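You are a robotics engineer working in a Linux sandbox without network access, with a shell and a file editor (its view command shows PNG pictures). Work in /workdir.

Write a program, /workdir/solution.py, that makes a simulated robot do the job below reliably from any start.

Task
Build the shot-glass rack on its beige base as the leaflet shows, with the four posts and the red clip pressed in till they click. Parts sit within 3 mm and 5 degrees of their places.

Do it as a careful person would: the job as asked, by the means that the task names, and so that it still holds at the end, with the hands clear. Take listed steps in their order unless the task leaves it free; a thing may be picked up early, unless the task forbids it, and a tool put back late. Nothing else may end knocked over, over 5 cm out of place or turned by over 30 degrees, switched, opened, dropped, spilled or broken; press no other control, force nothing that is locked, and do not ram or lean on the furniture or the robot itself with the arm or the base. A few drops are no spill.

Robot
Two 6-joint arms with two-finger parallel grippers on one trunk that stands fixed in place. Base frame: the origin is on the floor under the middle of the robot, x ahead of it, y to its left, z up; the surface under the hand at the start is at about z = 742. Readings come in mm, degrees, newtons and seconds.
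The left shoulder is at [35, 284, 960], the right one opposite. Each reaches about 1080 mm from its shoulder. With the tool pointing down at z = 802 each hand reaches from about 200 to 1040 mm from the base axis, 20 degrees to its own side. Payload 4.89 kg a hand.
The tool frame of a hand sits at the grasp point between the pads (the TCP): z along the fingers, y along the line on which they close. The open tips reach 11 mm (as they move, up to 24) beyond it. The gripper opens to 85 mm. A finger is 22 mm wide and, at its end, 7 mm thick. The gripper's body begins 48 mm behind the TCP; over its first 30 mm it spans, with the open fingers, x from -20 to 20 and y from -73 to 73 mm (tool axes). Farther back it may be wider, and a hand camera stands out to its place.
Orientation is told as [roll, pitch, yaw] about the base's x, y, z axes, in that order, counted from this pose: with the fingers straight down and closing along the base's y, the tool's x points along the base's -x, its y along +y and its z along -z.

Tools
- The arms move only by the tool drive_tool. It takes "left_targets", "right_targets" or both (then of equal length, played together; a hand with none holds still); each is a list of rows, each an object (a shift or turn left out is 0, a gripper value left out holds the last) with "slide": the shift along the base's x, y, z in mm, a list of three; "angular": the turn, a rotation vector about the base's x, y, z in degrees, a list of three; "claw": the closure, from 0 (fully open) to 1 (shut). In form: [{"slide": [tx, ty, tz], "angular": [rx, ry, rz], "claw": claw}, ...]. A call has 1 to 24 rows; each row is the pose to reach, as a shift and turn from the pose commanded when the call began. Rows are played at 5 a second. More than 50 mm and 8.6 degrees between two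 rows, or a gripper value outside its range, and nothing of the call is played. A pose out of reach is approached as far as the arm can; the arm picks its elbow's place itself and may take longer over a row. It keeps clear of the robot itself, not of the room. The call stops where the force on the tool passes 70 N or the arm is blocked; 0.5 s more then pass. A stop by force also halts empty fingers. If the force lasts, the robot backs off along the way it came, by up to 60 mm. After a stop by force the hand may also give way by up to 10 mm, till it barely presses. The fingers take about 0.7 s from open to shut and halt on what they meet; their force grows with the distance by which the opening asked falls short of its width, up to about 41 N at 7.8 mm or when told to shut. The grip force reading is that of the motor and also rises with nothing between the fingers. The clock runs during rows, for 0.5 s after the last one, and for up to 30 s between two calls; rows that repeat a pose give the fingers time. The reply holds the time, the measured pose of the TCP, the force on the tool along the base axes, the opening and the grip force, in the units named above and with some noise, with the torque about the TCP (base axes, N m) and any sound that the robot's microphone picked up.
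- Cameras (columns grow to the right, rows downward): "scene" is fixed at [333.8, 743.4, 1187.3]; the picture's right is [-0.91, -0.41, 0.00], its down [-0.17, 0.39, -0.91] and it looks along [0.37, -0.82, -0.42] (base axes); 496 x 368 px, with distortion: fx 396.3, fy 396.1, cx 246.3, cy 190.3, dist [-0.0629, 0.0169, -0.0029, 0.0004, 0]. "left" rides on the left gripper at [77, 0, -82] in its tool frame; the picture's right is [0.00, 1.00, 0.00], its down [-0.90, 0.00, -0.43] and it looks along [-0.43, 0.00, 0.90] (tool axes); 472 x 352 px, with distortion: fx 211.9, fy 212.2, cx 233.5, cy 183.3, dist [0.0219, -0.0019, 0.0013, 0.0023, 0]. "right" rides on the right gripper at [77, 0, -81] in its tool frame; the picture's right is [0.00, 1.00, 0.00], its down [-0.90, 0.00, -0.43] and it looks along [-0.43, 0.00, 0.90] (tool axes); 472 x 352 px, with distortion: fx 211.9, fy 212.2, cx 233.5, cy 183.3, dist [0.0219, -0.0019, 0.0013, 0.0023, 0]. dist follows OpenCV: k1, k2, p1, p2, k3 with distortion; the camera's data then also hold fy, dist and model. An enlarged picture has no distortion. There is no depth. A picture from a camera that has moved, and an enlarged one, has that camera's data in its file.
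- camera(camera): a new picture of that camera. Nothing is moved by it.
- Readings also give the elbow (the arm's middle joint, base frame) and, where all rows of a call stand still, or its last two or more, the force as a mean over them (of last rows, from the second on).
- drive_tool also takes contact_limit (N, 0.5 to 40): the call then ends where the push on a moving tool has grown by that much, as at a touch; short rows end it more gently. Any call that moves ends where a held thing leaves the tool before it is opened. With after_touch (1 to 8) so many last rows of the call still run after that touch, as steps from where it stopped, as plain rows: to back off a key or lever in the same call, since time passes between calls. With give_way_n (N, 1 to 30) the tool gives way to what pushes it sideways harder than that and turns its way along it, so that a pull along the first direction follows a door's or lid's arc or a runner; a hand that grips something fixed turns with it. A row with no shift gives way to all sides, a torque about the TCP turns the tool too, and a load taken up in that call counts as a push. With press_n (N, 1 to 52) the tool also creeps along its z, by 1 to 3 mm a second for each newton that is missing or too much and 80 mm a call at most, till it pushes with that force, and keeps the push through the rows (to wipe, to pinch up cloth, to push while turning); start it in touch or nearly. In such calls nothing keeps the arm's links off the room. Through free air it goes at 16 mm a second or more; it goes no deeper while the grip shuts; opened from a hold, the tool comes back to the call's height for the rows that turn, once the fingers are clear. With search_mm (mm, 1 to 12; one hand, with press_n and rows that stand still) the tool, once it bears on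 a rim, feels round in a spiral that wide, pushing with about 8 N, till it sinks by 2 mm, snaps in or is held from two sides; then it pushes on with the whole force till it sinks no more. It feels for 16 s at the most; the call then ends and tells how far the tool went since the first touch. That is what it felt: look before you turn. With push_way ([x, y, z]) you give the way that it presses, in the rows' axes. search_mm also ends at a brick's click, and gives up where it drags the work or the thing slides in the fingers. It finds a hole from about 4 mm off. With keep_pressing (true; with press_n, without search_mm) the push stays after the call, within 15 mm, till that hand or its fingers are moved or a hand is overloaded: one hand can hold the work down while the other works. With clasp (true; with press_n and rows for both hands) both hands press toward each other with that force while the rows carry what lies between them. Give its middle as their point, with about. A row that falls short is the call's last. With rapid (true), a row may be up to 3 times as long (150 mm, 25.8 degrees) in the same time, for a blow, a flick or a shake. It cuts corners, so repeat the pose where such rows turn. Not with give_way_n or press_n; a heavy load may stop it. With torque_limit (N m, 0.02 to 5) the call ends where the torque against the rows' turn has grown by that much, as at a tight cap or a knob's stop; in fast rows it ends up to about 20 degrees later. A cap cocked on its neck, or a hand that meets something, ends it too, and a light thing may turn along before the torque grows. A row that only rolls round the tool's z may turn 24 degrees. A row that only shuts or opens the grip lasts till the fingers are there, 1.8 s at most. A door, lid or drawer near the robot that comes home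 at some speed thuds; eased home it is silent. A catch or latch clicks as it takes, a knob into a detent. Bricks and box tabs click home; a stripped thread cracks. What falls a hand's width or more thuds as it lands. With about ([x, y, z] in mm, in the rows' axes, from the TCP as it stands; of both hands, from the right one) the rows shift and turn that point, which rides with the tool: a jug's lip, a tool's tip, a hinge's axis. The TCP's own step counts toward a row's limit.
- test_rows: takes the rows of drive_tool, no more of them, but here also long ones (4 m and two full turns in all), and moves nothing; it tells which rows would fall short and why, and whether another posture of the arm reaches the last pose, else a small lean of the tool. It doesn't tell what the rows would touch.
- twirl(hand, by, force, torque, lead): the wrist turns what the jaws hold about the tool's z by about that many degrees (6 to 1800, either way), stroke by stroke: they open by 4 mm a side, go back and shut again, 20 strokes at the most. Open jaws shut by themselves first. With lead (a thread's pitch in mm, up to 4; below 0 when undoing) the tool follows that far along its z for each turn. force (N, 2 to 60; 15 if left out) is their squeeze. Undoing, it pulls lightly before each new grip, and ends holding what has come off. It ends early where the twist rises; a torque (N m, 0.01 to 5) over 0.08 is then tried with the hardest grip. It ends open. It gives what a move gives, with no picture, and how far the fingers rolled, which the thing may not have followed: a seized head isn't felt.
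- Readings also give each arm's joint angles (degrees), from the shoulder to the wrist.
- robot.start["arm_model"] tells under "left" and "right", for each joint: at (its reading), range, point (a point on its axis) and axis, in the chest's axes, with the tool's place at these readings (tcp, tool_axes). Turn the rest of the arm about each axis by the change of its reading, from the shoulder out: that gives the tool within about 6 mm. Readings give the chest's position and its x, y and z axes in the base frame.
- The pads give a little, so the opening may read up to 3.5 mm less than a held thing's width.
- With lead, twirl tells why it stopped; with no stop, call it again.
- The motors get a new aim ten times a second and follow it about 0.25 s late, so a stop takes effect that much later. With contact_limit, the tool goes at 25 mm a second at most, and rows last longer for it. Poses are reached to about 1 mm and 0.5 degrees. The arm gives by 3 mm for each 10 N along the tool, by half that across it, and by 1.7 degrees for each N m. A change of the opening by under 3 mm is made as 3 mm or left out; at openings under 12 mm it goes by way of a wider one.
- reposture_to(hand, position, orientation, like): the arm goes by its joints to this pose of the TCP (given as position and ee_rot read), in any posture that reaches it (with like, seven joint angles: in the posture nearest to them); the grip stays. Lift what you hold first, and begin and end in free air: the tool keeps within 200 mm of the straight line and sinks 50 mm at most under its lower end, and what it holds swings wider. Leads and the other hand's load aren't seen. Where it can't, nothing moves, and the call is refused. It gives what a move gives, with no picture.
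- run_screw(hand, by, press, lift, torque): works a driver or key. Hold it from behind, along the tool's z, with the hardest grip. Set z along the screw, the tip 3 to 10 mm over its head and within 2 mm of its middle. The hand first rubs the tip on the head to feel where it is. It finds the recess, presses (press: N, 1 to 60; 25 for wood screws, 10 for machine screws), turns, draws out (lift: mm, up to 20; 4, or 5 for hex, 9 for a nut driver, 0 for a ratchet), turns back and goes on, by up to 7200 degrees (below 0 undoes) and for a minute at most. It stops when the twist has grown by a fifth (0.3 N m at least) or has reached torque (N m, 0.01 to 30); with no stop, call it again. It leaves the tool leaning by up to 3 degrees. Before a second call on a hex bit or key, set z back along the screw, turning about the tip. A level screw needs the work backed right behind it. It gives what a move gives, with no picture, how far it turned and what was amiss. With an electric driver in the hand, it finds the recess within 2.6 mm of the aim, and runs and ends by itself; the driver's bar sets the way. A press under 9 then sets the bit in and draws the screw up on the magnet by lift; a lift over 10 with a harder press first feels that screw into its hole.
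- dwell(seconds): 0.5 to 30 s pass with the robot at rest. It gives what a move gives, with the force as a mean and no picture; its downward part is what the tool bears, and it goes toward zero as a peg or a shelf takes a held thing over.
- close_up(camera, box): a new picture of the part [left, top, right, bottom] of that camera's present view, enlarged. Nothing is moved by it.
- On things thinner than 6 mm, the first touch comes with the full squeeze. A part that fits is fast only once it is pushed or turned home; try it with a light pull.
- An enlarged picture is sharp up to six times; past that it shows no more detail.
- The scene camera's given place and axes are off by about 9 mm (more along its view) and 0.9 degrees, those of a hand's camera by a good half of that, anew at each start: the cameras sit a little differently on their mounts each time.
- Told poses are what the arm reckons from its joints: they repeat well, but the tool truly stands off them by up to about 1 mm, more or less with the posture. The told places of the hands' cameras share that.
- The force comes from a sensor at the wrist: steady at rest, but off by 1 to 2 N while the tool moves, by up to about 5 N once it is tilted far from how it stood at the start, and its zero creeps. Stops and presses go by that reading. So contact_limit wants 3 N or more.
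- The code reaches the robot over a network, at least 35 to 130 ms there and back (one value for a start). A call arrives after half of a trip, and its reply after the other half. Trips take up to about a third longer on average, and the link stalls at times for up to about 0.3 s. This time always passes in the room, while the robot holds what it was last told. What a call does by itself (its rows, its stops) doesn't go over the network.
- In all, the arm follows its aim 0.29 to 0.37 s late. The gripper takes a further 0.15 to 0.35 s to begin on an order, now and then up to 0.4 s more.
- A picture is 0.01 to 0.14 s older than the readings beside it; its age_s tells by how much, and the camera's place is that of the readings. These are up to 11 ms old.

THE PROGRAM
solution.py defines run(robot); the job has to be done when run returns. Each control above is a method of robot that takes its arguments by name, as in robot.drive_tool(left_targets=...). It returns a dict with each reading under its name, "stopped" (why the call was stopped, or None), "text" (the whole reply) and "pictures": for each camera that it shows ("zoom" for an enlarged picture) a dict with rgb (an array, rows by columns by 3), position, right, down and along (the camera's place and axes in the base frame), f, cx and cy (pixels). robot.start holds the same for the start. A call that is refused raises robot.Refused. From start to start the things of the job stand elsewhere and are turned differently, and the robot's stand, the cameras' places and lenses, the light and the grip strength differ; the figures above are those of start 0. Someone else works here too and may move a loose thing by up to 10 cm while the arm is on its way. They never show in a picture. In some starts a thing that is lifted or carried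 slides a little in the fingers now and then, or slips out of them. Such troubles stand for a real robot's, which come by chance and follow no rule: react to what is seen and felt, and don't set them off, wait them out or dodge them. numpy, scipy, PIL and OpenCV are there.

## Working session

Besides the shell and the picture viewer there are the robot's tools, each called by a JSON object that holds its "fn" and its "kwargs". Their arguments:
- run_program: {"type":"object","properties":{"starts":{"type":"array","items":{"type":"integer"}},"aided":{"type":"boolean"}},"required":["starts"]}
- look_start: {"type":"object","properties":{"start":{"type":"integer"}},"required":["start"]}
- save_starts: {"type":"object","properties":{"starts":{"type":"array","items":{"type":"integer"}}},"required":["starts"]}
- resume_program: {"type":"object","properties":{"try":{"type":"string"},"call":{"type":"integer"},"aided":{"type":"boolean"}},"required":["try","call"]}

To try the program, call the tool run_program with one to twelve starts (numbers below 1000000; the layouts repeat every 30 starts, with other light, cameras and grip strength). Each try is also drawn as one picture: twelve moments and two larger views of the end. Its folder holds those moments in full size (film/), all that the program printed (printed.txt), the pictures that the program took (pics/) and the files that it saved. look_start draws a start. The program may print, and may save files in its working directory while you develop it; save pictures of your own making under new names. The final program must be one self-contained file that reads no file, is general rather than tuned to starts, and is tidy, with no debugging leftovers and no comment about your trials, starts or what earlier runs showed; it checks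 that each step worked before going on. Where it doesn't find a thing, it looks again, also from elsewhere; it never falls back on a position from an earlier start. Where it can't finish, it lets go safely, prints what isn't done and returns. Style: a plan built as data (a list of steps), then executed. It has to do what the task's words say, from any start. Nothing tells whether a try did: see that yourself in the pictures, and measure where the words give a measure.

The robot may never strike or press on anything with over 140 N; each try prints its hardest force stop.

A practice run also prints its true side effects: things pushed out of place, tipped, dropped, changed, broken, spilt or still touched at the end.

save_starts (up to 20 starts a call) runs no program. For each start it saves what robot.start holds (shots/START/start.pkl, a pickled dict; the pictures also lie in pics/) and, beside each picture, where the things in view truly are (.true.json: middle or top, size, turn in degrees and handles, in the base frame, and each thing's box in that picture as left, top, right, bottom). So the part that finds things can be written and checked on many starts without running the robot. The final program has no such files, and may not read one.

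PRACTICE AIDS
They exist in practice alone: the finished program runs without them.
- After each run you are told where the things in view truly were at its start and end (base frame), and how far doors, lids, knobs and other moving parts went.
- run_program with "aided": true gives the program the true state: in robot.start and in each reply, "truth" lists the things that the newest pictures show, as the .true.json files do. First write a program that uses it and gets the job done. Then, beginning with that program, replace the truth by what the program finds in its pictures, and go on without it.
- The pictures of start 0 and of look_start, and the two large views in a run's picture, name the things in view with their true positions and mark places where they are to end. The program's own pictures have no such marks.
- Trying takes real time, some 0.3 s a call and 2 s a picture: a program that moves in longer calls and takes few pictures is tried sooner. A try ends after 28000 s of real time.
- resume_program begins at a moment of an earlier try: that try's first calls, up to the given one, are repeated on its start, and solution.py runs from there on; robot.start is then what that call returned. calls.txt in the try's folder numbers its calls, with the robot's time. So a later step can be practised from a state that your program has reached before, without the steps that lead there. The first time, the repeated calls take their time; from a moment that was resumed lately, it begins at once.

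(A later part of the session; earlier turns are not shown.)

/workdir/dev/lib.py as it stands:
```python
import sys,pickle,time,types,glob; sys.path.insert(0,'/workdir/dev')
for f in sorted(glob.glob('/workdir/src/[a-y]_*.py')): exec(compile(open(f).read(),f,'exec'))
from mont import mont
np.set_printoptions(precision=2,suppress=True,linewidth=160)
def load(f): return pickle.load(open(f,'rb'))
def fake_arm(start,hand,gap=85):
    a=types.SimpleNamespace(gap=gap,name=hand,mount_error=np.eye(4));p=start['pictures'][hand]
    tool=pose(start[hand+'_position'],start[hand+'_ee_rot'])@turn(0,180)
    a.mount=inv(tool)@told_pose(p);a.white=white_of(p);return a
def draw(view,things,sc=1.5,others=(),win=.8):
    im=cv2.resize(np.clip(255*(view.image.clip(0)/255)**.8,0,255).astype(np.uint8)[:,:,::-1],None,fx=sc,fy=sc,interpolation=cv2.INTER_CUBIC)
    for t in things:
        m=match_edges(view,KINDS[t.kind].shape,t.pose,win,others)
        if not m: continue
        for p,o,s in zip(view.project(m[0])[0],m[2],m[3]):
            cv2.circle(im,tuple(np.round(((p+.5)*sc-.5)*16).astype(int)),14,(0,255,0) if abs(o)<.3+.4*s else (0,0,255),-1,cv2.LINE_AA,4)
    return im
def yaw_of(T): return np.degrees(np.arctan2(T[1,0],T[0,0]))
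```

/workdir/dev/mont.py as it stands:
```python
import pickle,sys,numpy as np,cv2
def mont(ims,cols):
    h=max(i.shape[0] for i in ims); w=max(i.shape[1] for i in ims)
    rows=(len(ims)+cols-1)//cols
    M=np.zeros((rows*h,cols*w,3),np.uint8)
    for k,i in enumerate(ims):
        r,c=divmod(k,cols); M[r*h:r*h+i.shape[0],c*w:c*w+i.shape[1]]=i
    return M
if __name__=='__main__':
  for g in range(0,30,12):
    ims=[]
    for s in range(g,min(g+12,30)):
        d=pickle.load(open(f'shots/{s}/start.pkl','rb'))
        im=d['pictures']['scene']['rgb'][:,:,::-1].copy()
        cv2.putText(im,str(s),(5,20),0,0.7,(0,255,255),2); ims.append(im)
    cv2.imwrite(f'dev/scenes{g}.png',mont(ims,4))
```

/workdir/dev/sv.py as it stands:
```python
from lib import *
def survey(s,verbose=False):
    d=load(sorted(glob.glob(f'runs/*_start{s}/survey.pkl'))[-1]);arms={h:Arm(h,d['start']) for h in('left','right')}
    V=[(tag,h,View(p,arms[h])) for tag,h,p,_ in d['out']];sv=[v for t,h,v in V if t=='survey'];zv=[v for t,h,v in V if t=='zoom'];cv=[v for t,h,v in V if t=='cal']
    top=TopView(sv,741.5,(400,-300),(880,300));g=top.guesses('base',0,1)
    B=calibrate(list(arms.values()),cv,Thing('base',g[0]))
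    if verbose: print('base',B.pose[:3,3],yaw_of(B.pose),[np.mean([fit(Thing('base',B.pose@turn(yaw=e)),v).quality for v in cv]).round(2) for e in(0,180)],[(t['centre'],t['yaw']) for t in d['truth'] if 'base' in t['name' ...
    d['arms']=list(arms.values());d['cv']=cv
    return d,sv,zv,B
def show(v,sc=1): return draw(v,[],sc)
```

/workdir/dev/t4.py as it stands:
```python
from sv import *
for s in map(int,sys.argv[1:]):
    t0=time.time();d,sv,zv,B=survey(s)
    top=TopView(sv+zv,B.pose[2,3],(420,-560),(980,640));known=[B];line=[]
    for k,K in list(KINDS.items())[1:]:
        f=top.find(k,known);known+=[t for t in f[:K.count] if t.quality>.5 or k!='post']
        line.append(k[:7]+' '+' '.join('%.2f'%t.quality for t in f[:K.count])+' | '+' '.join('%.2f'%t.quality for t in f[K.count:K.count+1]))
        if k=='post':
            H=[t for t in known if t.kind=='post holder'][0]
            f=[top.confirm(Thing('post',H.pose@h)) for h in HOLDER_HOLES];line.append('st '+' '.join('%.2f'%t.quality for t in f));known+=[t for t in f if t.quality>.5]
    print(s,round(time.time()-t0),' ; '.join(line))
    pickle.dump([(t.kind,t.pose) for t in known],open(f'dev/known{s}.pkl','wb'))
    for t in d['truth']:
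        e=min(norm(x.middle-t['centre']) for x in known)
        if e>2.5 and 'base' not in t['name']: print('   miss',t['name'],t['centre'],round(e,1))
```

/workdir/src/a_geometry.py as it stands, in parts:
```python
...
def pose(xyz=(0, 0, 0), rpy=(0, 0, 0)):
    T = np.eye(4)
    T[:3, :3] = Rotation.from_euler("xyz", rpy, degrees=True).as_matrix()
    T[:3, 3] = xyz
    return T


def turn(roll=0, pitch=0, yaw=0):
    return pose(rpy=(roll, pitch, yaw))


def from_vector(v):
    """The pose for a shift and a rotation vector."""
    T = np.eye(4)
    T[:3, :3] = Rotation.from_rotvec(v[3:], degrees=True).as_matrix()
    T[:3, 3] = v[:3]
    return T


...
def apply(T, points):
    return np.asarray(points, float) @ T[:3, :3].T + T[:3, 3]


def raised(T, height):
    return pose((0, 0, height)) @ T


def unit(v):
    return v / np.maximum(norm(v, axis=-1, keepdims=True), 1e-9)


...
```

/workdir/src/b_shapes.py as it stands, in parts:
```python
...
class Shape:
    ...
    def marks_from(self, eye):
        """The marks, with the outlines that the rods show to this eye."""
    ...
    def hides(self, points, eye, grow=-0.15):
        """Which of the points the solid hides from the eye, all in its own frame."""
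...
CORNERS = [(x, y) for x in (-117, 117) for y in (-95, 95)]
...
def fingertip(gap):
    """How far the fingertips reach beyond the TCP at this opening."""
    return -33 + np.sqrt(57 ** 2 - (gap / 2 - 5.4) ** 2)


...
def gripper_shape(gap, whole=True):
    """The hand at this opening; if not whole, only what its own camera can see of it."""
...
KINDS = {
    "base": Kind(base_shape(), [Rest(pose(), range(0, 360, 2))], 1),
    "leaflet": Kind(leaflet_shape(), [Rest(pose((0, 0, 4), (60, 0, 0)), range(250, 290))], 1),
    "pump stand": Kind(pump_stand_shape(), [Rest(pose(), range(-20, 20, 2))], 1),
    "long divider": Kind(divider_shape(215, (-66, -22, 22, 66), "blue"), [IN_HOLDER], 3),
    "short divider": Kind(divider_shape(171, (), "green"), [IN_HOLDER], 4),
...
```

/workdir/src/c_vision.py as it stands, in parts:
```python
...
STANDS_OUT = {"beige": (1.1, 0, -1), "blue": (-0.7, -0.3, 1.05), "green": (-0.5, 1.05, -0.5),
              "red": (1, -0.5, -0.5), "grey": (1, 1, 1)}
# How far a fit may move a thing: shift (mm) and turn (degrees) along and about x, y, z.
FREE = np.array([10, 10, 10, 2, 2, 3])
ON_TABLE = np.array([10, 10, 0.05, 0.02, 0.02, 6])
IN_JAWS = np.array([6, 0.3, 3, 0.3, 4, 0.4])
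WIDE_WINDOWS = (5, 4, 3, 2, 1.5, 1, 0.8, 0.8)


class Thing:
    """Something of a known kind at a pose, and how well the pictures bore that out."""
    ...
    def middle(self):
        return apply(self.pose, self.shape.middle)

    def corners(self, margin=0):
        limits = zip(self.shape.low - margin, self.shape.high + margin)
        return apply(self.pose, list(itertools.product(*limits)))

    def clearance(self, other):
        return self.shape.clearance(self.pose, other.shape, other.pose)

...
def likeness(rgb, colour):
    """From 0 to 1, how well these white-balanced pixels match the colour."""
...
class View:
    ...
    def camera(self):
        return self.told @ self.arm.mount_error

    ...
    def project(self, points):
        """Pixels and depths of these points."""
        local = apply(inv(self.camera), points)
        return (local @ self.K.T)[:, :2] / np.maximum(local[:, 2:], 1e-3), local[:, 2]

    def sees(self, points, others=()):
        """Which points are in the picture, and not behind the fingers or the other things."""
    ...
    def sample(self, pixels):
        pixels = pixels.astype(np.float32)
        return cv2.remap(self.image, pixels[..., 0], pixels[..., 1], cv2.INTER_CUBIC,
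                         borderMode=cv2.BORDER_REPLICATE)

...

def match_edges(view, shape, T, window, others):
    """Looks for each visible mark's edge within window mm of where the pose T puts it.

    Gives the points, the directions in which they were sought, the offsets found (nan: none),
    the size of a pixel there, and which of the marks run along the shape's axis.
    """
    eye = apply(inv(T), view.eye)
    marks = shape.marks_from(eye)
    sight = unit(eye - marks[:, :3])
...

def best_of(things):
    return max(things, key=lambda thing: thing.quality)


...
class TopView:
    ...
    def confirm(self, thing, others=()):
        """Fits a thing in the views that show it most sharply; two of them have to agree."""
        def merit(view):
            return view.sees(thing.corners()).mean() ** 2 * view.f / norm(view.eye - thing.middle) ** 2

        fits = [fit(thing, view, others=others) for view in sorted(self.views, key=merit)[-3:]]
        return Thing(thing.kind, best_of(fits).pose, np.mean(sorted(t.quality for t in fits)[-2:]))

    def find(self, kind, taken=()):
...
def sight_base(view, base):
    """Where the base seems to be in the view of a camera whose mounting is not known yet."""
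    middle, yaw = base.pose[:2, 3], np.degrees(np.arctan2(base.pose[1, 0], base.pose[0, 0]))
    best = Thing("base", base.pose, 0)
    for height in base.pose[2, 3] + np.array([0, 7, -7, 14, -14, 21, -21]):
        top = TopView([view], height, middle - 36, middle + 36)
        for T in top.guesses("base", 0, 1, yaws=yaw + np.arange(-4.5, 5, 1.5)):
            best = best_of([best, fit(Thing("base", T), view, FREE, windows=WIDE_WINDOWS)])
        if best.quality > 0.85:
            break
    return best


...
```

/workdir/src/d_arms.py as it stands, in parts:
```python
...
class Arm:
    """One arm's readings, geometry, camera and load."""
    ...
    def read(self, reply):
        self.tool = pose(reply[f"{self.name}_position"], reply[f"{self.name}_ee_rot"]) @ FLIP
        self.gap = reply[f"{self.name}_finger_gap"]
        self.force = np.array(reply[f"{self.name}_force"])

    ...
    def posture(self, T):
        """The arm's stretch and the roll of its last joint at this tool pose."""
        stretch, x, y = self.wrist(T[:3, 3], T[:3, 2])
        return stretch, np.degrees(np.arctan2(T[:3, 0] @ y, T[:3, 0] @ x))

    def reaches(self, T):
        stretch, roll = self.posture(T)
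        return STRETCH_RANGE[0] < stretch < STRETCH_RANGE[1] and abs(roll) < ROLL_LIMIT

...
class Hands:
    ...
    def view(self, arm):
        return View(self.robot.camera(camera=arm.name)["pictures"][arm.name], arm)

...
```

View /workdir/dev/v.png

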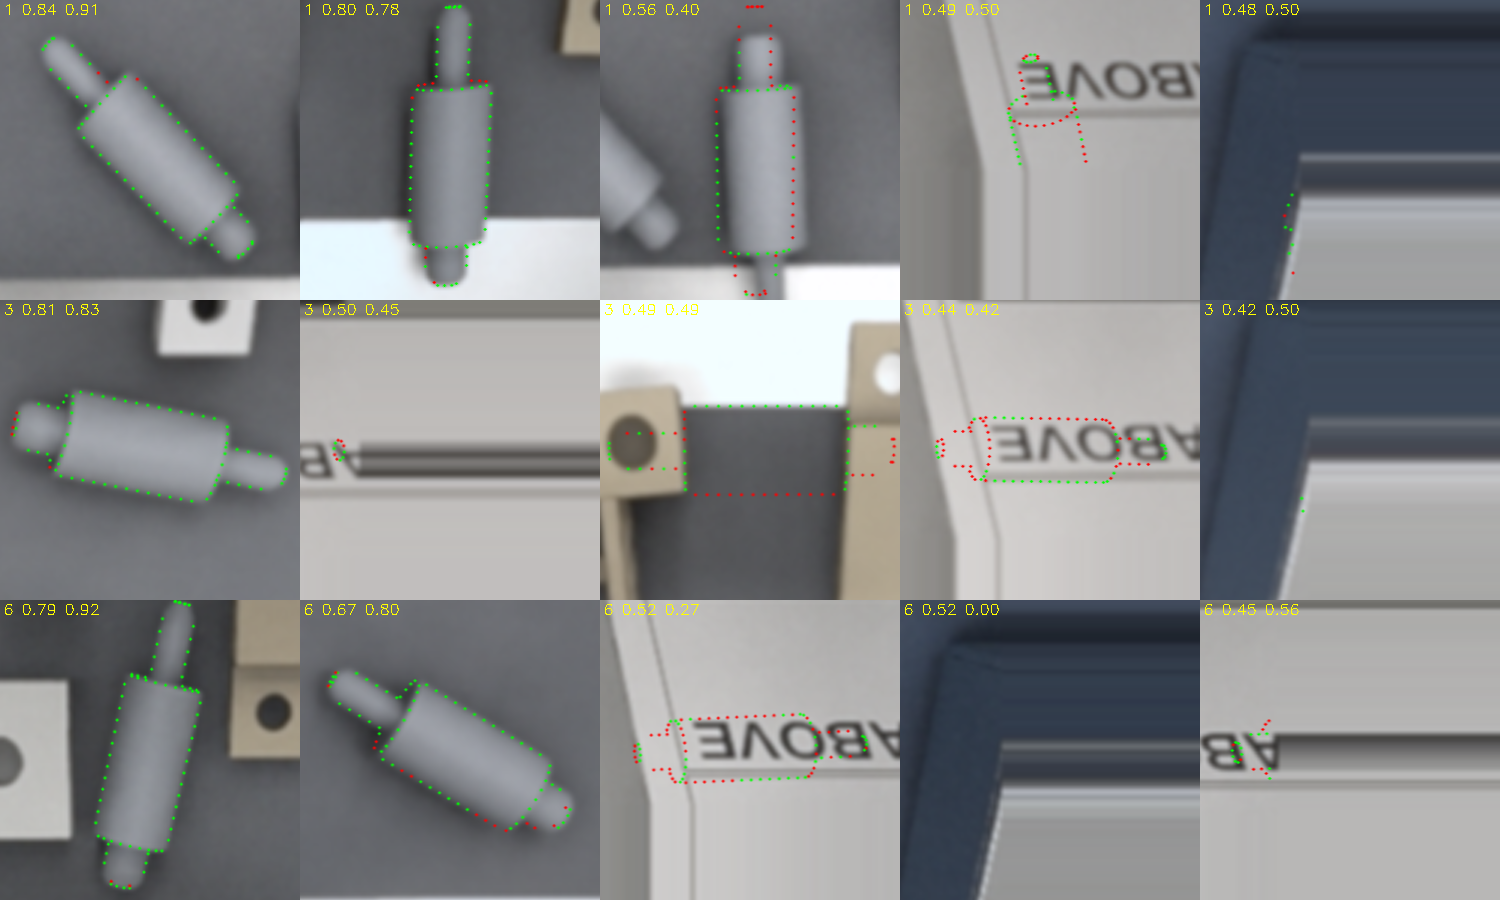

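```bash
cd /workdir && python3 - <<'E'
s=open('/workdir/src/c_vision.py').read()
a=s.index('def match_edges(');b=s.index('def best_of(')
s=s[:a]+'''class Edges:
    """The edges that a view shows within reach mm of each visible mark of a thing."""

    def __init__(self, view, thing, others, reach):
        shape, T = thing.shape, thing.pose
        eye = apply(inv(T), view.eye)
        marks = shape.marks_from(eye)
        sight = unit(eye - marks[:, :3])
        facing = (marks[:, 6:9] * sight).sum(1) > 0.3 * norm(marks[:, 6:9], axis=1) - 1e-6
        facing &= np.abs((marks[:, 3:6] * sight).sum(1)) < 0.93
        marks = marks[facing & ~shape.hides(marks[:, :3], eye)]
        marks = marks[view.sees(apply(T, marks[:, :3]), others)]
        self.count = len(marks)
        if not self.count:
            return
        self.lengthwise = np.abs(marks[:, 3 + shape.axis]) > 0.99
        self.points = apply(T, marks[:, :3])
        pixels, depth = view.project(self.points)
        self.pixel = depth / view.f
        along = unit(view.project(apply(T, marks[:, :3] + 0.1 * marks[:, 3:6]))[0] - pixels)
        across = along[:, ::-1] * (1, -1)
        local = apply(inv(view.camera), self.points)
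        self.way = np.c_[across, -(across * local[:, :2]).sum(1) / depth] @ view.camera[:3, :3].T

        half = np.ceil(max(3, reach / np.median(self.pixel))) + 1
        steps = np.arange(-half, half + 0.1, 0.5)
        strip = pixels[:, None] + steps[:, None] * across[:, None]
        profile = sum(view.sample(strip + k * along[:, None]) for k in (-1.2, 0, 1.2)) / 3
        change = profile[:, 2:] - profile[:, :-2]
        slope = norm(change, axis=2)
        before, slope, after = slope[:, :-2], slope[:, 1:-1], slope[:, 2:]
        rising = change[:, 1:-1] @ np.float32(STANDS_OUT[shape.colour]) * marks[:, 9:]
        peak = slope * ((slope >= before) & (slope > after) & (rising >= 0)
                        & (slope > 1.5 * view.grain + 1))
        self.strength = np.sqrt(peak / np.maximum(peak.max(1, keepdims=True), 1e-6))
        between = 0.25 * (before - after) / np.minimum(before - 2 * slope + after, -1e-6)
        self.offsets = (steps[2:-2] + np.clip(between, -0.5, 0.5)) * self.pixel[:, None]

    def jacobian(self, frame):
        """How far each mark moves toward its edge as the thing shifts and turns in the frame."""
        way = self.way @ frame[:3, :3]
        return np.c_[way, np.radians(np.cross(apply(inv(frame), self.points), way))]

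    def support(self, shifts):
        """How well the edges bear out each column of shifts of the marks."""
        spread = int(2 * (0.7 / np.median(self.pixel) + 0.6))
        near = np.pad(self.strength.astype(np.float32), ((0, 0), (spread + 1,) * 2))
        near = cv2.blur(cv2.dilate(near, np.ones((1, 2 * spread + 1))), (spread | 1, 1))
        index = np.round(2 * shifts / self.pixel[:, None]).astype(int) + near.shape[1] // 2
        found = np.take_along_axis(near, np.clip(index, 0, near.shape[1] - 1), 1)
        return sum(found[group].mean(0) for group in self.groups())

    def nearest(self, window):
        """For each mark, the offset and strength of the best edge within the window."""
        window = np.maximum(window, 0.3 + 0.5 * self.pixel[:, None])
        strength = self.strength * (np.abs(self.offsets) < window)
        best = np.arange(self.count), (strength * np.exp(-(self.offsets / window) ** 2)).argmax(1)
        return self.offsets[best], strength[best]

    def groups(self):
        """The marks along the shape's axis and those across it, as far as there are enough."""
        return [group for group in (self.lengthwise, ~self.lengthwise) if group.sum() > 3]


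def fit(thing, view, freedom=ON_TABLE, others=(), axes=np.eye(3)):
    """Moves a thing, within its freedom about these axes, until its edges meet the view's.

    The quality is the share of marks that found their edge, along the shape's axis or across
    it, whichever is less, lowered where the colour is wrong.
    """
    frame = pose(thing.middle)
    frame[:3, :3] = axes
    reach = freedom[:3].max()
    edges = Edges(view, thing, others, 1.5 * reach)
    if edges.count < 10:
        return Thing(thing.kind, thing.pose, 0)
    limits = np.minimum(freedom, np.repeat([reach, np.degrees(reach / thing.shape.radius)], 3))
    trials = SCATTER * limits
    v = trials[edges.support(edges.jacobian(frame) @ trials.T).argmax()].copy()
    for window in (2, 1.3, 0.9, 0.7, None):
        moved = thing.moved(frame @ from_vector(v) @ inv(frame))
        edges = Edges(view, moved, others, 2.5)
        if edges.count < 10 or edges.lengthwise.sum() > edges.count - 4:
            return Thing(thing.kind, thing.pose, 0)
        offset, strength = edges.nearest(window or 0)
        if window is None:
            break
        jacobian, noise = edges.jacobian(frame @ pose(v[:3])), 0.15 + 0.3 * edges.pixel
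        step = np.zeros(6)
        for scale in (1, 0.5, 0.25):
            miss = (offset - jacobian @ step) / np.maximum(noise, window * scale)
            weight = 0.2 * strength / noise ** 2 / (1 + miss ** 2) ** 2
            normal = jacobian.T @ (jacobian * weight[:, None]) + np.diag(freedom ** -2.0)
            step = np.linalg.solve(normal, jacobian.T @ (weight * offset) - v / freedom ** 2)
        v += step
    moved.quality = min(strength[group].sum() / (group.sum() + 2) for group in edges.groups())
    spots = apply(moved.pose, thing.shape.spots)
    pixels = view.project(spots[view.sees(spots, others)])[0]
    if len(pixels):
        moved.quality *= min(1, 2 * likeness(view.sample(pixels[None]), thing.shape.colour).mean())
    return moved


'''+s[b:]
s=s.replace('''FREE = np.array([10, 10, 10, 2, 2, 3])
ON_TABLE = np.array([10, 10, 0.05, 0.02, 0.02, 6])
IN_JAWS = np.array([6, 0.3, 3, 0.3, 4, 0.4])
WIDE_WINDOWS = (5, 4, 3, 2, 1.5, 1, 0.8, 0.8)
''','''FREE = np.array([4, 4, 6, 1, 1, 1.5])
ON_TABLE = np.array([5, 5, 0.05, 0.02, 0.02, 8])
IN_JAWS = np.array([5, 0.3, 3, 0.3, 4, 0.4])
SCATTER = np.vstack([np.zeros(6), np.random.default_rng(0).triangular(-1.3, 0, 1.3, (2500, 6))])
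''')
s=s.replace(", FREE, windows=WIDE_WINDOWS)",", FREE)")
s=s.replace('''        fits = [fit(thing, view, others=others) for view in sorted(self.views, key=merit)[-3:]]
        return Thing(thing.kind, best_of(fits).pose, np.mean(sorted(t.quality for t in fits)[-2:]))
''','''        views = sorted(self.views, key=merit)[-3:]
        fits = [fit(thing, view, others=others) for view in views]
        shares = [t.quality * view.sees(t.corners()).mean() ** 0.3 for t, view in zip(fits, views)]
        return Thing(thing.kind, fits[np.argmax(shares)].pose, np.mean(sorted(shares)[-2:]))
''')
open('/workdir/src/c_vision.py','w').write(s)
s=open('/workdir/dev/lib.py').read()
s=s.replace('''        m=match_edges(view,KINDS[t.kind].shape,t.pose,win,others)
        if not m: continue
        for p,o,s in zip(view.project(m[0])[0],m[2],m[3]):
            cv2.circle(im,tuple(np.round(((p+.5)*sc-.5)*16).astype(int)),14,(0,255,0) if abs(o)<.3+.4*s else (0,0,255),-1,cv2.LINE_AA,4)
''','''        m=Edges(view,t,others,2.5)
        if not m.count: continue
        for p,s in zip(view.project(m.points)[0],m.nearest(0)[1]):
            cv2.circle(im,tuple(np.round(((p+.5)*sc-.5)*16).astype(int)),14,(0,int(255*s),int(255*(1-s))),-1,cv2.LINE_AA,4)
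''')
s="import os; os.environ['OMP_NUM_THREADS']=os.environ['OPENBLAS_NUM_THREADS']='1'\n"+s
open('/workdir/dev/lib.py','w').write(s)
E
(python3 dev/t4.py 0 1 2 3 4 > /tmp/a.txt & python3 dev/t4.py 5 6 7 8 9 > /tmp/b.txt; wait; cat /tmp/a.txt /tmp/b.txt)
```

```text
0 21 leaflet 0.48 | 0.23 ; pump st 0.78 | 0.40 ; long di 0.72 0.54 0.40 |  ; short d 0.62 0.58 0.58 0.44 |  ; long ra 0.95 0.82 |  ; short r 0.74 0.73 | 0.43 ; clip 0.65 | 0.44 ; post ho 0.70 | 0.28 ; post 0.66 0.45 0.43 0.41 | 0.40 ; st 0.79 0.27 0.84 0.82
   miss long divider [687.0, -386.0, 771.0] 19.4
   miss short divider [699.0, -418.0, 771.0] 2.7
   miss long rail [684.0, 162.0, 749.0] 2.6
   miss short rail [630.0, 237.0, 749.0] 3.0
   miss corner post [855.0, 216.0, 751.0] 2.7
1 20 leaflet 0.43 |  ; pump st 0.70 | 0.24 ; long di 0.61 0.59 0.54 |  ; short d 0.73 0.71 0.61 0.60 |  ; long ra 0.80 0.79 |  ; short r 0.81 0.76 | 0.41 ; clip 0.64 | 0.38 ; post ho 0.89 | 0.53 ; post 0.92 0.79 0.73 0.49 | 0.42 ; st 0.87 0.03 0.17 0.24
   miss long divider [600.0, -291.0, 771.0] 3.3
   miss long divider [576.0, -390.0, 771.0] 3.3
2 20 leaflet 0.45 | 0.21 ; pump st 0.65 | 0.17 ; long di 0.88 0.86 0.83 |  ; short d 0.82 0.82 0.73 0.68 | 0.11 ; long ra 0.75 0.71 |  ; short r 0.76 0.73 | 0.38 ; clip 0.70 | 0.15 ; post ho 0.89 | 0.53 ; post 0.78 0.69 0.69 0.59 | 0.51 ; st 0.23 0.25 0.20 0.16
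   miss short divider [582.0, -93.0, 771.0] 3.4
3 21 leaflet 0.49 | 0.29 ; pump st 0.68 | 0.47 ; long di 0.83 0.78 0.75 |  ; short d 0.83 0.77 0.74 0.68 | 0.39 ; long ra 0.82 0.76 |  ; short r 0.85 0.81 | 0.28 ; clip 0.65 | 0.41 ; post ho 0.89 | 0.42 ; post 0.77 0.67 0.51 0.47 | 0.47 ; st 0.38 0.85 0.87 0.30
4 20 leaflet 0.50 |  ; pump st 0.70 | 0.52 ; long di 0.70 0.69 0.67 |  ; short d 0.83 0.76 0.68 0.66 |  ; long ra 0.74 0.67 |  ; short r 0.77 0.68 | 0.32 ; clip 0.57 | 0.46 ; post ho 0.82 | 0.51 ; post 0.83 0.70 0.50 0.47 | 0.43 ; st 0.27 0.84 0.82 0.26
   miss long divider [692.0, -136.0, 771.0] 4.5
   miss long divider [716.0, -200.0, 771.0] 3.1
   miss long rail [682.0, 382.0, 749.0] 3.5
5 21 leaflet 0.44 | 0.17 ; pump st 0.82 | 0.43 ; long di 0.62 0.61 0.54 |  ; short d 0.62 0.60 0.57 0.56 |  ; long ra 0.81 0.63 |  ; short r 0.73 0.71 | 0.27 ; clip 0.79 | 0.39 ; post ho 0.89 | 0.48 ; post 0.71 0.66 0.51 0.45 | 0.45 ; st 0.27 0.79 0.81 0.24
6 20 leaflet 0.47 | 0.26 ; pump st 0.68 | 0.40 ; long di 0.80 0.66 0.63 |  ; short d 0.82 0.82 0.80 0.78 |  ; long ra 0.92 0.77 |  ; short r 0.94 0.81 | 0.42 ; clip 0.69 | 0.38 ; post ho 0.83 | 0.39 ; post 0.80 0.69 0.54 0.51 | 0.44 ; st 0.88 0.16 0.88 0.32
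7 21 leaflet 0.51 | 0.33 ; pump st 0.69 | 0.36 ; long di 0.85 0.82 0.69 |  ; short d 0.82 0.80 0.79 0.73 |  ; long ra 0.95 0.93 |  ; short r 0.95 0.89 | 0.39 ; clip 0.58 | 0.39 ; post ho 0.89 | 0.46 ; post 0.86 0.84 0.78 0.58 | 0.49 ; st 0.32 0.79 0.24 0.27
8 21 leaflet 0.44 | 0.24 ; pump st 0.67 | 0.22 ; long di 0.76 0.74 0.63 |  ; short d 0.83 0.80 0.61 0.58 |  ; long ra 0.80 0.72 |  ; short r 0.81 0.81 | 0.32 ; clip 0.69 | 0.46 ; post ho 0.78 | 0.31 ; post 0.84 0.79 0.39 0.38 | 0.38 ; st 0.40 0.25 0.88 0.87
9 20 leaflet 0.44 | 0.20 ; pump st 0.70 | 0.32 ; long di 0.88 0.88 0.83 |  ; short d 0.87 0.77 0.73 0.61 |  ; long ra 0.89 0.82 |  ; short r 0.95 0.81 | 0.37 ; clip 0.73 | 0.39 ; post ho 0.88 | 0.48 ; post 0.70 0.68 0.66 0.48 | 0.45 ; st 0.88 0.24 0.28 0.23
```

```bash
cd /workdir && python3 - <<'E'
s=open('/workdir/src/c_vision.py').read()
s=s.replace('''        shares = [t.quality * view.sees(t.corners()).mean() ** 0.3 for t, view in zip(fits, views)]
''','''        shares = [t.quality * (view.sees(t.corners()).mean() * sharpness(view)) ** 0.3
                  for t, view in zip(fits, views)]
''')
s=s.replace('''        def merit(view):
            return view.sees(thing.corners()).mean() ** 2 * view.f / norm(view.eye - thing.middle) ** 2

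''','''        def sharpness(view):
            return min(1, view.f / norm(view.eye - thing.middle))

        def merit(view):
            return view.sees(thing.corners()).mean() ** 2 * view.f / norm(view.eye - thing.middle) ** 2

''')
open('/workdir/src/c_vision.py','w').write(s)
E
cat > src/e_grasps.py <<'E'
# ---------------------------------------------------------------- grasps

X, Y, Z = np.eye(3)
LOOK_BACK = 70
MEETING_POINT = (470, 0, 960)


class Grasp:
    """A way to hold a part: the tool's pose in the part's frame.

    The pads close on the centre and their tips reach depth beyond it. Tilt leans the hand
    toward its camera. With lean it comes in askew, and the part squares up as the jaws close.
    """

    def __init__(self, centre, pointing, camera_side, width, depth, tilt, lean, play, cost):
        frame = pose(centre)
        frame[:3, :3] = np.c_[camera_side, np.cross(pointing, camera_side), pointing]
        back = pose((0, 0, depth - fingertip(width)))
        self.pose = frame @ turn(pitch=-tilt) @ back
        self.approach = frame @ turn(roll=lean) @ turn(pitch=-tilt) @ back
        self.width, self.opening, self.cost = width, width + play, cost


def grasps(centre, pointing, camera_side, width, depths, tilts, leans=(0,), plays=(12,), cost=0):
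    """All combinations; the first depth and the first play are the best."""
    return [Grasp(centre, pointing, camera_side, width, depth, tilt, lean, play,
                  cost + (depths[0] - depth) / 3 + (plays[0] - play) / 6 + abs(lean) / 12)
            for depth, tilt, lean, play in itertools.product(depths, tilts, leans, plays)]


def rail_grasps(offset):
    return grasps((offset, 0, 9), -Z, X, 22, (7, 4.5, 2), (0, 12, 24), (0, -10, 10), (11, 7))


DIVIDER_GRASPS = grasps((22, 0, 41), -Z, X, 4, (9,), (0, 12, 24), plays=(16,))
GRASPS = {
    "long divider": DIVIDER_GRASPS,
    "short divider": DIVIDER_GRASPS,
    "long rail": rail_grasps(30),
    "short rail": rail_grasps(10),
    "clip": grasps((0, 0, 31), -Z, X, 6, (7, 4), (0, 15, 30), plays=(10,)) + [
        grasp for side in (Z, -Z) for grasp in
        grasps((0, 0, 7), -Y, side, 36, (8, 5), (-36, -18, 0, 18, 36), (0, -10, 10), (12, 7))],
    "post": grasps((0, 0, 42), -Z, X, 20, (10,), (0, 15, 30, 45), plays=(12, 7)) + [
        grasp for side in (Z, -Z) for height, cost in ((19, 0), (14, 1)) for grasp in
        grasps((0, 0, height), -X, side, 20, (8.5, 6, 4), (-24, -12, 0, 12, 24), (0, -10, 10),
               (12, 8, 5), cost)],
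}

# One hand's hold on a part at a place; part is the part's pose, turned as suits the grasp.
Hold = namedtuple("Hold", "cost arm grasp part")
Route = namedtuple("Route", "cost thing pick place meeting")


def symmetries(kind):
    return [turn(yaw=yaw) for yaw in range(0, 360, 30 if kind == "post" else 180)]


def backed(tool, distance):
    return tool @ pose((0, 0, -distance))


def holds(arm, thing, picking):
    """The holds that the arm reaches, with room to come and go."""
    found = []
    for symmetry, grasp in itertools.product(symmetries(thing.kind), GRASPS[thing.kind]):
        part = thing.pose @ symmetry
        tool = part @ (grasp.approach if picking else grasp.pose)
        slant = np.degrees(np.arccos(np.clip(-tool[2, 2], -1, 1)))
        if slant < 47 and all(map(arm.reaches, (tool, raised(tool, LOOK_BACK)))):
            stretch, roll = arm.posture(tool)
            cost = (slant / 20) ** 2 + stretch / 800 + max(0, stretch - 770) / 30 + abs(roll) / 250
            found.append(Hold(cost + grasp.cost * picking, arm, grasp, part))
    return found


def meeting(kind, pick, place):
    """The cheapest way to pass a part on: the cost and the two tool poses, giver first."""
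    best = (np.inf, None)
    shapes = gripper_shape(pick.grasp.width), gripper_shape(place.grasp.opening)
    for symmetry in symmetries(kind):
        giver, taker = pick.grasp.pose, symmetry @ place.grasp.pose
        if abs(giver[:3, 1] @ taker[:3, 1]) > 0.1 or giver[:3, 2] @ taker[:3, 2] < -0.7:
            continue
        up = -unit(giver[:3, 2] + taker[:3, 2])
        left = unit(taker[:3, 2] - giver[:3, 2]) * pick.arm.side
        part = pose(MEETING_POINT)
        part[:3, :3] = [np.cross(left, up), left, up]
        tools = part @ giver, part @ taker
        if pick.arm.reaches(tools[0]) and place.arm.reaches(tools[1]):
            room = shapes[0].clearance(tools[0], shapes[1], tools[1])
            cost = 4 + max(0, 2 - room) ** 2 + abs(place.arm.posture(tools[1])[1]) / 250
            if room > 0.5 and cost < best[0]:
                best = cost, tools
    return best


def plan_route(arms, thing, seat, obstacles, table):
    """The best way to take a thing to its seat, with one hand or by passing it on; or None."""
    @functools.cache
    def tightness(picking, number):
        hold = (picks if picking else places)[number]
        tool = hold.part @ (hold.grasp.approach if picking else hold.grasp.pose)
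        hand = gripper_shape(hold.grasp.opening)
        if apply(tool, hand.skin)[:, 2].min() < table + 1.2:
            return np.inf
        room = min(hand.clearance(backed(tool, back), t.shape, t.pose, 8)
                   for t in obstacles if t is not thing or not picking for back in (0, 25))
        return max(0, 5 - room) ** 2 / 6

    @functools.cache
    def passing(giver, giving, taking):
        return meeting(thing.kind, picks[first[giver, giving]], places[taking])

    picks = [hold for arm in arms for hold in holds(arm, thing, True)]
    places = [hold for arm in arms for hold in holds(arm, seat, False)]
    first = {(hold.arm, hold.grasp): number for number, hold in enumerate(picks)}
    pairs = [(pick.cost + place.cost + 4 * (pick.arm is not place.arm), i, j)
             for i, pick in enumerate(picks) for j, place in enumerate(places)
             if (pick.grasp is place.grasp if pick.arm is place.arm else place.grasp.cost == 0)]
    best = Route(60, thing, None, None, None)
    for least, i, j in sorted(pairs):
        if least >= best.cost:
            break
        pick, place, tools = picks[i], places[j], None
        cost = pick.cost + place.cost + tightness(True, i) + tightness(False, j)
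        if pick.arm is not place.arm and cost + 4 < best.cost:
            extra, tools = passing(pick.arm, pick.grasp, j)
            cost += extra
        elif pick.arm is not place.arm:
            continue
        if cost < best.cost:
            best = Route(cost, thing, pick, place, tools)
    return best if best.pick else None


E
cat > dev/t9.py <<'E'
from sv import *
SEATS={'long divider':[pose((0,y,6)) for y in(0,44,-44)],'short divider':[pose((x,0,6),(0,0,90)) for x in(-66,-22,22,66)],'clip':[pose((0,-102,20))],
'post':[pose((x,y,30)) for x,y in CORNERS],'long rail':[pose((0,y,82)) for y in(95,-95)],'short rail':[pose((x,0,82),(0,0,90)) for x in(117,-117)]}
def desc(r):
    if not r: return '--'
    sl=lambda h,p:np.degrees(np.arccos(np.clip(-(h.part@(h.grasp.approach if p else h.grasp.pose))[2,2],-1,1)))
    return '%.1f:%s%.0f%s%.0f'%(r.cost,r.pick.arm.name[0].upper(),sl(r.pick,1),r.place.arm.name[0].upper(),sl(r.place,0))
for s in map(int,sys.argv[1:]):
    st=load(f'shots/{s}/start.pkl');arms=[Arm(n,st) for n in('left','right')]
    K=[Thing(k,T) for k,T in load(f'dev/known{s}.pkl')];B=K[0];t0=time.time()
    for kind,seats in SEATS.items():
        line=[]
        if kind=='post':
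            for t in [t for t in K if t.kind==kind]:
                print('    ',t.middle.round(),[desc(plan_route(arms,t,Thing(kind,B.pose@S),K,B.pose[2,3])) for S in seats])
            K=[t for t in K if t.kind!='post']+[Thing(kind,B.pose@S) for S in seats];continue
        loose=[t for t in K if t.kind==kind]
        for S in seats:
            seat=Thing(kind,B.pose@S);R=[r for r in[plan_route(arms,t,seat,K,B.pose[2,3]) for t in loose] if r]
            r=min(R,key=lambda r:r.cost,default=None);line.append(desc(r))
            if r: loose.remove(r.thing);K.remove(r.thing);K.append(seat)
        print(s,kind,' '.join(line),end=' | ' if kind not in('clip','short rail') else '\n')
    print('time',round(time.time()-t0))
E
sed -i 's/t.quality>.5 or/t.quality>.52 or/' dev/t4.py
(python3 dev/t4.py 0 1 2 3 4 > /tmp/a.txt & python3 dev/t4.py 5 6 7 8 9 > /tmp/b.txt; wait; cat /tmp/a.txt /tmp/b.txt | grep -o 'post 0.*\|miss c.*')
(python3 dev/t9.py 0 1 2 3 4 > /tmp/a.txt & python3 dev/t9.py 5 6 7 8 9 > /tmp/b.txt; wait; cat /tmp/a.txt /tmp/b.txt)
```

```text
post 0.61 0.39 0.36 0.35 | 0.35 ; st 0.72 0.24 0.83 0.76
miss corner post [855.0, 216.0, 751.0] 2.7
post 0.85 0.79 0.69 0.42 | 0.39 ; st 0.82 0.03 0.16 0.20
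post 0.72 0.65 0.65 0.55 | 0.47 ; st 0.26 0.24 0.20 0.22
post 0.71 0.64 0.47 0.43 | 0.41 ; st 0.33 0.85 0.82 0.31
post 0.77 0.65 0.42 0.40 | 0.39 ; st 0.25 0.76 0.75 0.23
post 0.65 0.61 0.47 0.39 | 0.35 ; st 0.25 0.74 0.81 0.22
post 0.75 0.63 0.49 0.44 | 0.36 ; st 0.82 0.15 0.82 0.27
post 0.84 0.78 0.73 0.55 | 0.42 ; st 0.29 0.74 0.20 0.25
post 0.84 0.73 0.36 0.35 | 0.35 ; st 0.35 0.23 0.81 0.81
post 0.66 0.64 0.64 0.41 | 0.41 ; st 0.81 0.22 0.26 0.21
0 long divider 1.7:R0R0 1.8:R0R0 1.7:R0R0 | 0 short divider 1.5:R0R0 1.5:R0R0 1.5:R0R0 1.5:R0R0 | 0 clip 3.1:R0R0
     [858. 216. 751.] ['6.0:L0R0', '6.2:L0R0', '5.9:L0R0', '6.1:L0R0']
     [846. -65. 783.] ['1.8:R0R0', '2.0:R0R0', '1.6:R0R0', '1.9:R0R0']
     [848.  34. 783.] ['1.7:L0L0', '1.9:L0L0', '2.0:L0L0', '2.9:R15R15']
     [850.  84. 783.] ['1.6:L0L0', '1.9:L0L0', '1.9:L0L0', '3.0:L15L15']
0 long rail 1.8:L0L0 1.6:L0L0 | 0 short rail 1.7:L0L0 1.4:L0L0
time 7
1 long divider 1.4:R0R0 1.5:R0R0 1.5:R0R0 | 1 short divider 1.3:R0R0 1.3:R0R0 1.3:R0R0 1.3:R0R0 | 1 clip 7.2:R0L0
     [ 751. -149.  752.] ['6.9:R0L0', '7.1:R0L0', '7.2:R0L0', '7.3:R0L0']
     [765. 232. 752.] ['5.6:L0R0', '5.7:L0R0', '5.4:L0R0', '5.6:L0R0']
     [762. -98. 752.] ['9.1:R10L0', '9.4:R10L0', '9.4:R10L0', '9.5:R10L0']
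     [724. -43. 784.] ['1.4:L0L0', '1.7:L0L0', '1.4:R0R0', '1.6:R0R0']
1 long rail 1.6:L0L0 1.5:L0L0 | 1 short rail 1.4:L0L0 1.3:L0L0
time 25
2 long divider 1.5:L0L0 1.5:L0L0 1.4:R0R0 | 2 short divider 1.4:R0R0 1.5:R0R0 1.6:R0R0 1.7:R0R0 | 2 clip 7.2:R0L0
     [758. -65. 751.] ['5.7:L0R0', '5.6:R0L0', '5.9:L0R0', '5.9:R0L0']
     [639. 258. 751.] ['5.3:L0R0', '5.5:L0R0', '5.5:L0R0', '5.7:L0R0']
     [812. 403. 751.] ['8.2:L10R0', '8.4:L10R0', '8.4:L10R0', '8.6:L10R0']
     [787. 292. 751.] ['11.5:L24R0', '11.7:L24R0', '11.7:L24R0', '11.9:L24R0']
2 long rail 1.0:L0L0 1.3:L0L0 | 2 short rail 1.6:L0L0 1.5:L0L0
time 28
3 long divider 1.5:R0R0 1.6:R0R0 1.6:R0R0 | 3 short divider 1.4:R0R0 1.4:R0R0 1.4:R0R0 1.4:R0R0 | 3 clip 2.9:L0L0
     [734. 214. 751.] ['8.0:L0R0', '8.1:L0R0', '7.8:L0R0', '8.0:L0R0']
     [745. -86. 751.] ['18.0:R10L0', '18.2:R10L0', '18.2:L10R0', '18.4:R10L0']
     [746.   3. 783.] ['1.4:L0L0', '1.7:L0L0', '1.5:R0R0', '1.7:R0R0']
     [749.  54. 783.] ['1.4:L0L0', '1.6:L0L0', '1.5:R0R0', '1.7:R0R0']
3 long rail 1.6:L0L0 1.4:L0L0 | 3 short rail 1.5:L0L0 1.3:L0L0
time 22
4 long divider 1.6:R0R0 1.6:R0R0 1.6:R0R0 | 4 short divider 1.8:R0R0 1.8:R0R0 1.9:R0R0 2.0:R0R0 | 4 clip 7.3:L0R0
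     [787. 100. 751.] ['8.4:L10R0', '8.3:R10L0', '8.7:R10L0', '8.6:R10L0']
     [792. 208. 751.] ['5.9:L0R0', '6.0:L0R0', '6.2:L0R0', '6.8:L0R15']
     [854. 115. 783.] ['1.7:L0L0', '1.5:L0L0', '1.9:L0L0', '1.7:L0L0']
     [853. 165. 783.] ['1.7:L0L0', '1.5:L0L0', '1.8:L0L0', '1.7:L0L0']
4 long rail 1.3:L0L0 53.9:L10L0 | 4 short rail 1.6:L0L0 1.5:L0L0
time 23
5 long divider 1.6:R0R0 1.6:R0R0 1.7:R0R0 | 5 short divider 1.3:R0R0 1.4:R0R0 1.4:R0R0 1.5:R0R0 | 5 clip 7.8:R0L0
     [894. 187. 751.] ['6.0:L0R0', '5.8:L0R0', '6.1:L0R0', '5.9:L0R0']
     [ 841. -159.  751.] ['6.8:R0L15', '6.2:R0L0', '6.1:R0L0', '5.9:R0L0']
     [777. -47. 783.] ['1.7:R0R0', '1.5:R0R0', '1.8:L0L0', '1.6:L0L0']
     [775.   3. 783.] ['1.7:R0R0', '1.5:R0R0', '1.8:L0L0', '1.6:L0L0']
5 long rail 1.6:L0L0 1.9:L0L0 | 5 short rail 1.5:L0L0 1.8:L0L0
time 9
6 long divider 1.4:R0R0 1.5:R0R0 1.4:R0R0 | 6 short divider 1.3:R0R0 1.3:R0R0 1.3:R0R0 1.2:R0R0 | 6 clip 2.9:R0R0
     [741. 140. 751.] ['20.1:L10R0', '20.2:L10R0', '19.9:L10R0', '20.1:L10R0']
     [ 745. -305.  751.] ['5.6:R0L0', '5.8:R0L0', '5.8:R0L0', '5.9:R0L0']
     [743. -50. 783.] ['1.5:L0L0', '1.7:L0L0', '1.4:R0R0', '1.7:R0R0']
     [743.  51. 783.] ['1.5:L0L0', '1.7:L0L0', '1.5:R0R0', '1.7:R0R0']
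6 long rail 1.9:L0L0 1.8:L0L0 | 6 short rail 1.5:L0L0 6.3:L16L12
time 19
7 long divider 1.5:R0R0 1.5:R0R0 1.5:R0R0 | 7 short divider 1.4:R0R0 1.4:R0R0 1.3:R0R0 1.3:R0R0 | 7 clip 7.3:R0L0
     [831. 260. 751.] ['5.8:L0R0', '5.9:L0R0', '5.6:L0R0', '5.8:L0R0']
     [ 751. -115.  751.] ['5.7:R0L0', '6.0:R0L0', '5.9:R0L0', '6.1:R0L0']
     [ 742. -348.  751.] ['5.4:R0L0', '5.6:R0L0', '5.6:R0L0', '5.7:R0L0']
     [ 512. -378.  751.] ['5.3:R0L0', '5.5:R0L0', '5.5:R0L0', '5.6:R0L0']
     [748.   8. 783.] ['1.4:L0L0', '1.6:L0L0', '1.5:R0R0', '1.7:R0R0']
7 long rail 1.7:L0L0 3.3:L10L0 | 7 short rail 1.4:L0L0 1.2:L0L0
time 17
8 long divider 1.5:R0R0 1.6:R0R0 1.5:R0R0 | 8 short divider 1.4:R0R0 1.4:R0R0 1.3:R0R0 1.4:R0R0 | 8 clip 9.5:R10L0
     [753. 254. 751.] ['10.0:L10R0', '10.1:L10R0', '9.8:L10R0', '10.0:L10R0']
     [734. -78. 751.] ['5.7:R0L0', '5.9:R0L0', '5.7:L0R0', '5.9:L0R0']
     [742. 151. 783.] ['1.4:L0L0', '1.6:L0L0', '1.6:L0L0', '1.7:L0L0']
     [742. 201. 783.] ['1.4:L0L0', '1.6:L0L0', '1.6:L0L0', '1.7:L0L0']
8 long rail 1.5:L0L0 1.4:L0L0 | 8 short rail 1.4:L0L0 2.0:L0L0
time 15
9 long divider 1.3:R0R0 1.4:R0R0 1.4:R0R0 | 9 short divider 1.3:R0R0 1.3:R0R0 1.3:R0R0 1.2:R0R0 | 9 clip 7.3:R0L0
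     [ 675. -299.  752.] ['5.5:R0L0', '5.7:R0L0', '5.7:R0L0', '5.8:R0L0']
     [ 680. -198.  752.] ['5.5:R0L0', '5.7:R0L0', '5.6:R0L0', '5.8:R0L0']
     [752. 186. 752.] ['5.7:L0R0', '5.8:L0R0', '5.4:L0R0', '5.6:L0R0']
     [743. -50. 784.] ['1.5:L0L0', '1.7:L0L0', '1.4:R0R0', '1.6:R0R0']
9 long rail 1.6:L0L0 2.0:L0L0 | 9 short rail 1.5:L0L0 1.3:L0L0
time 14
```

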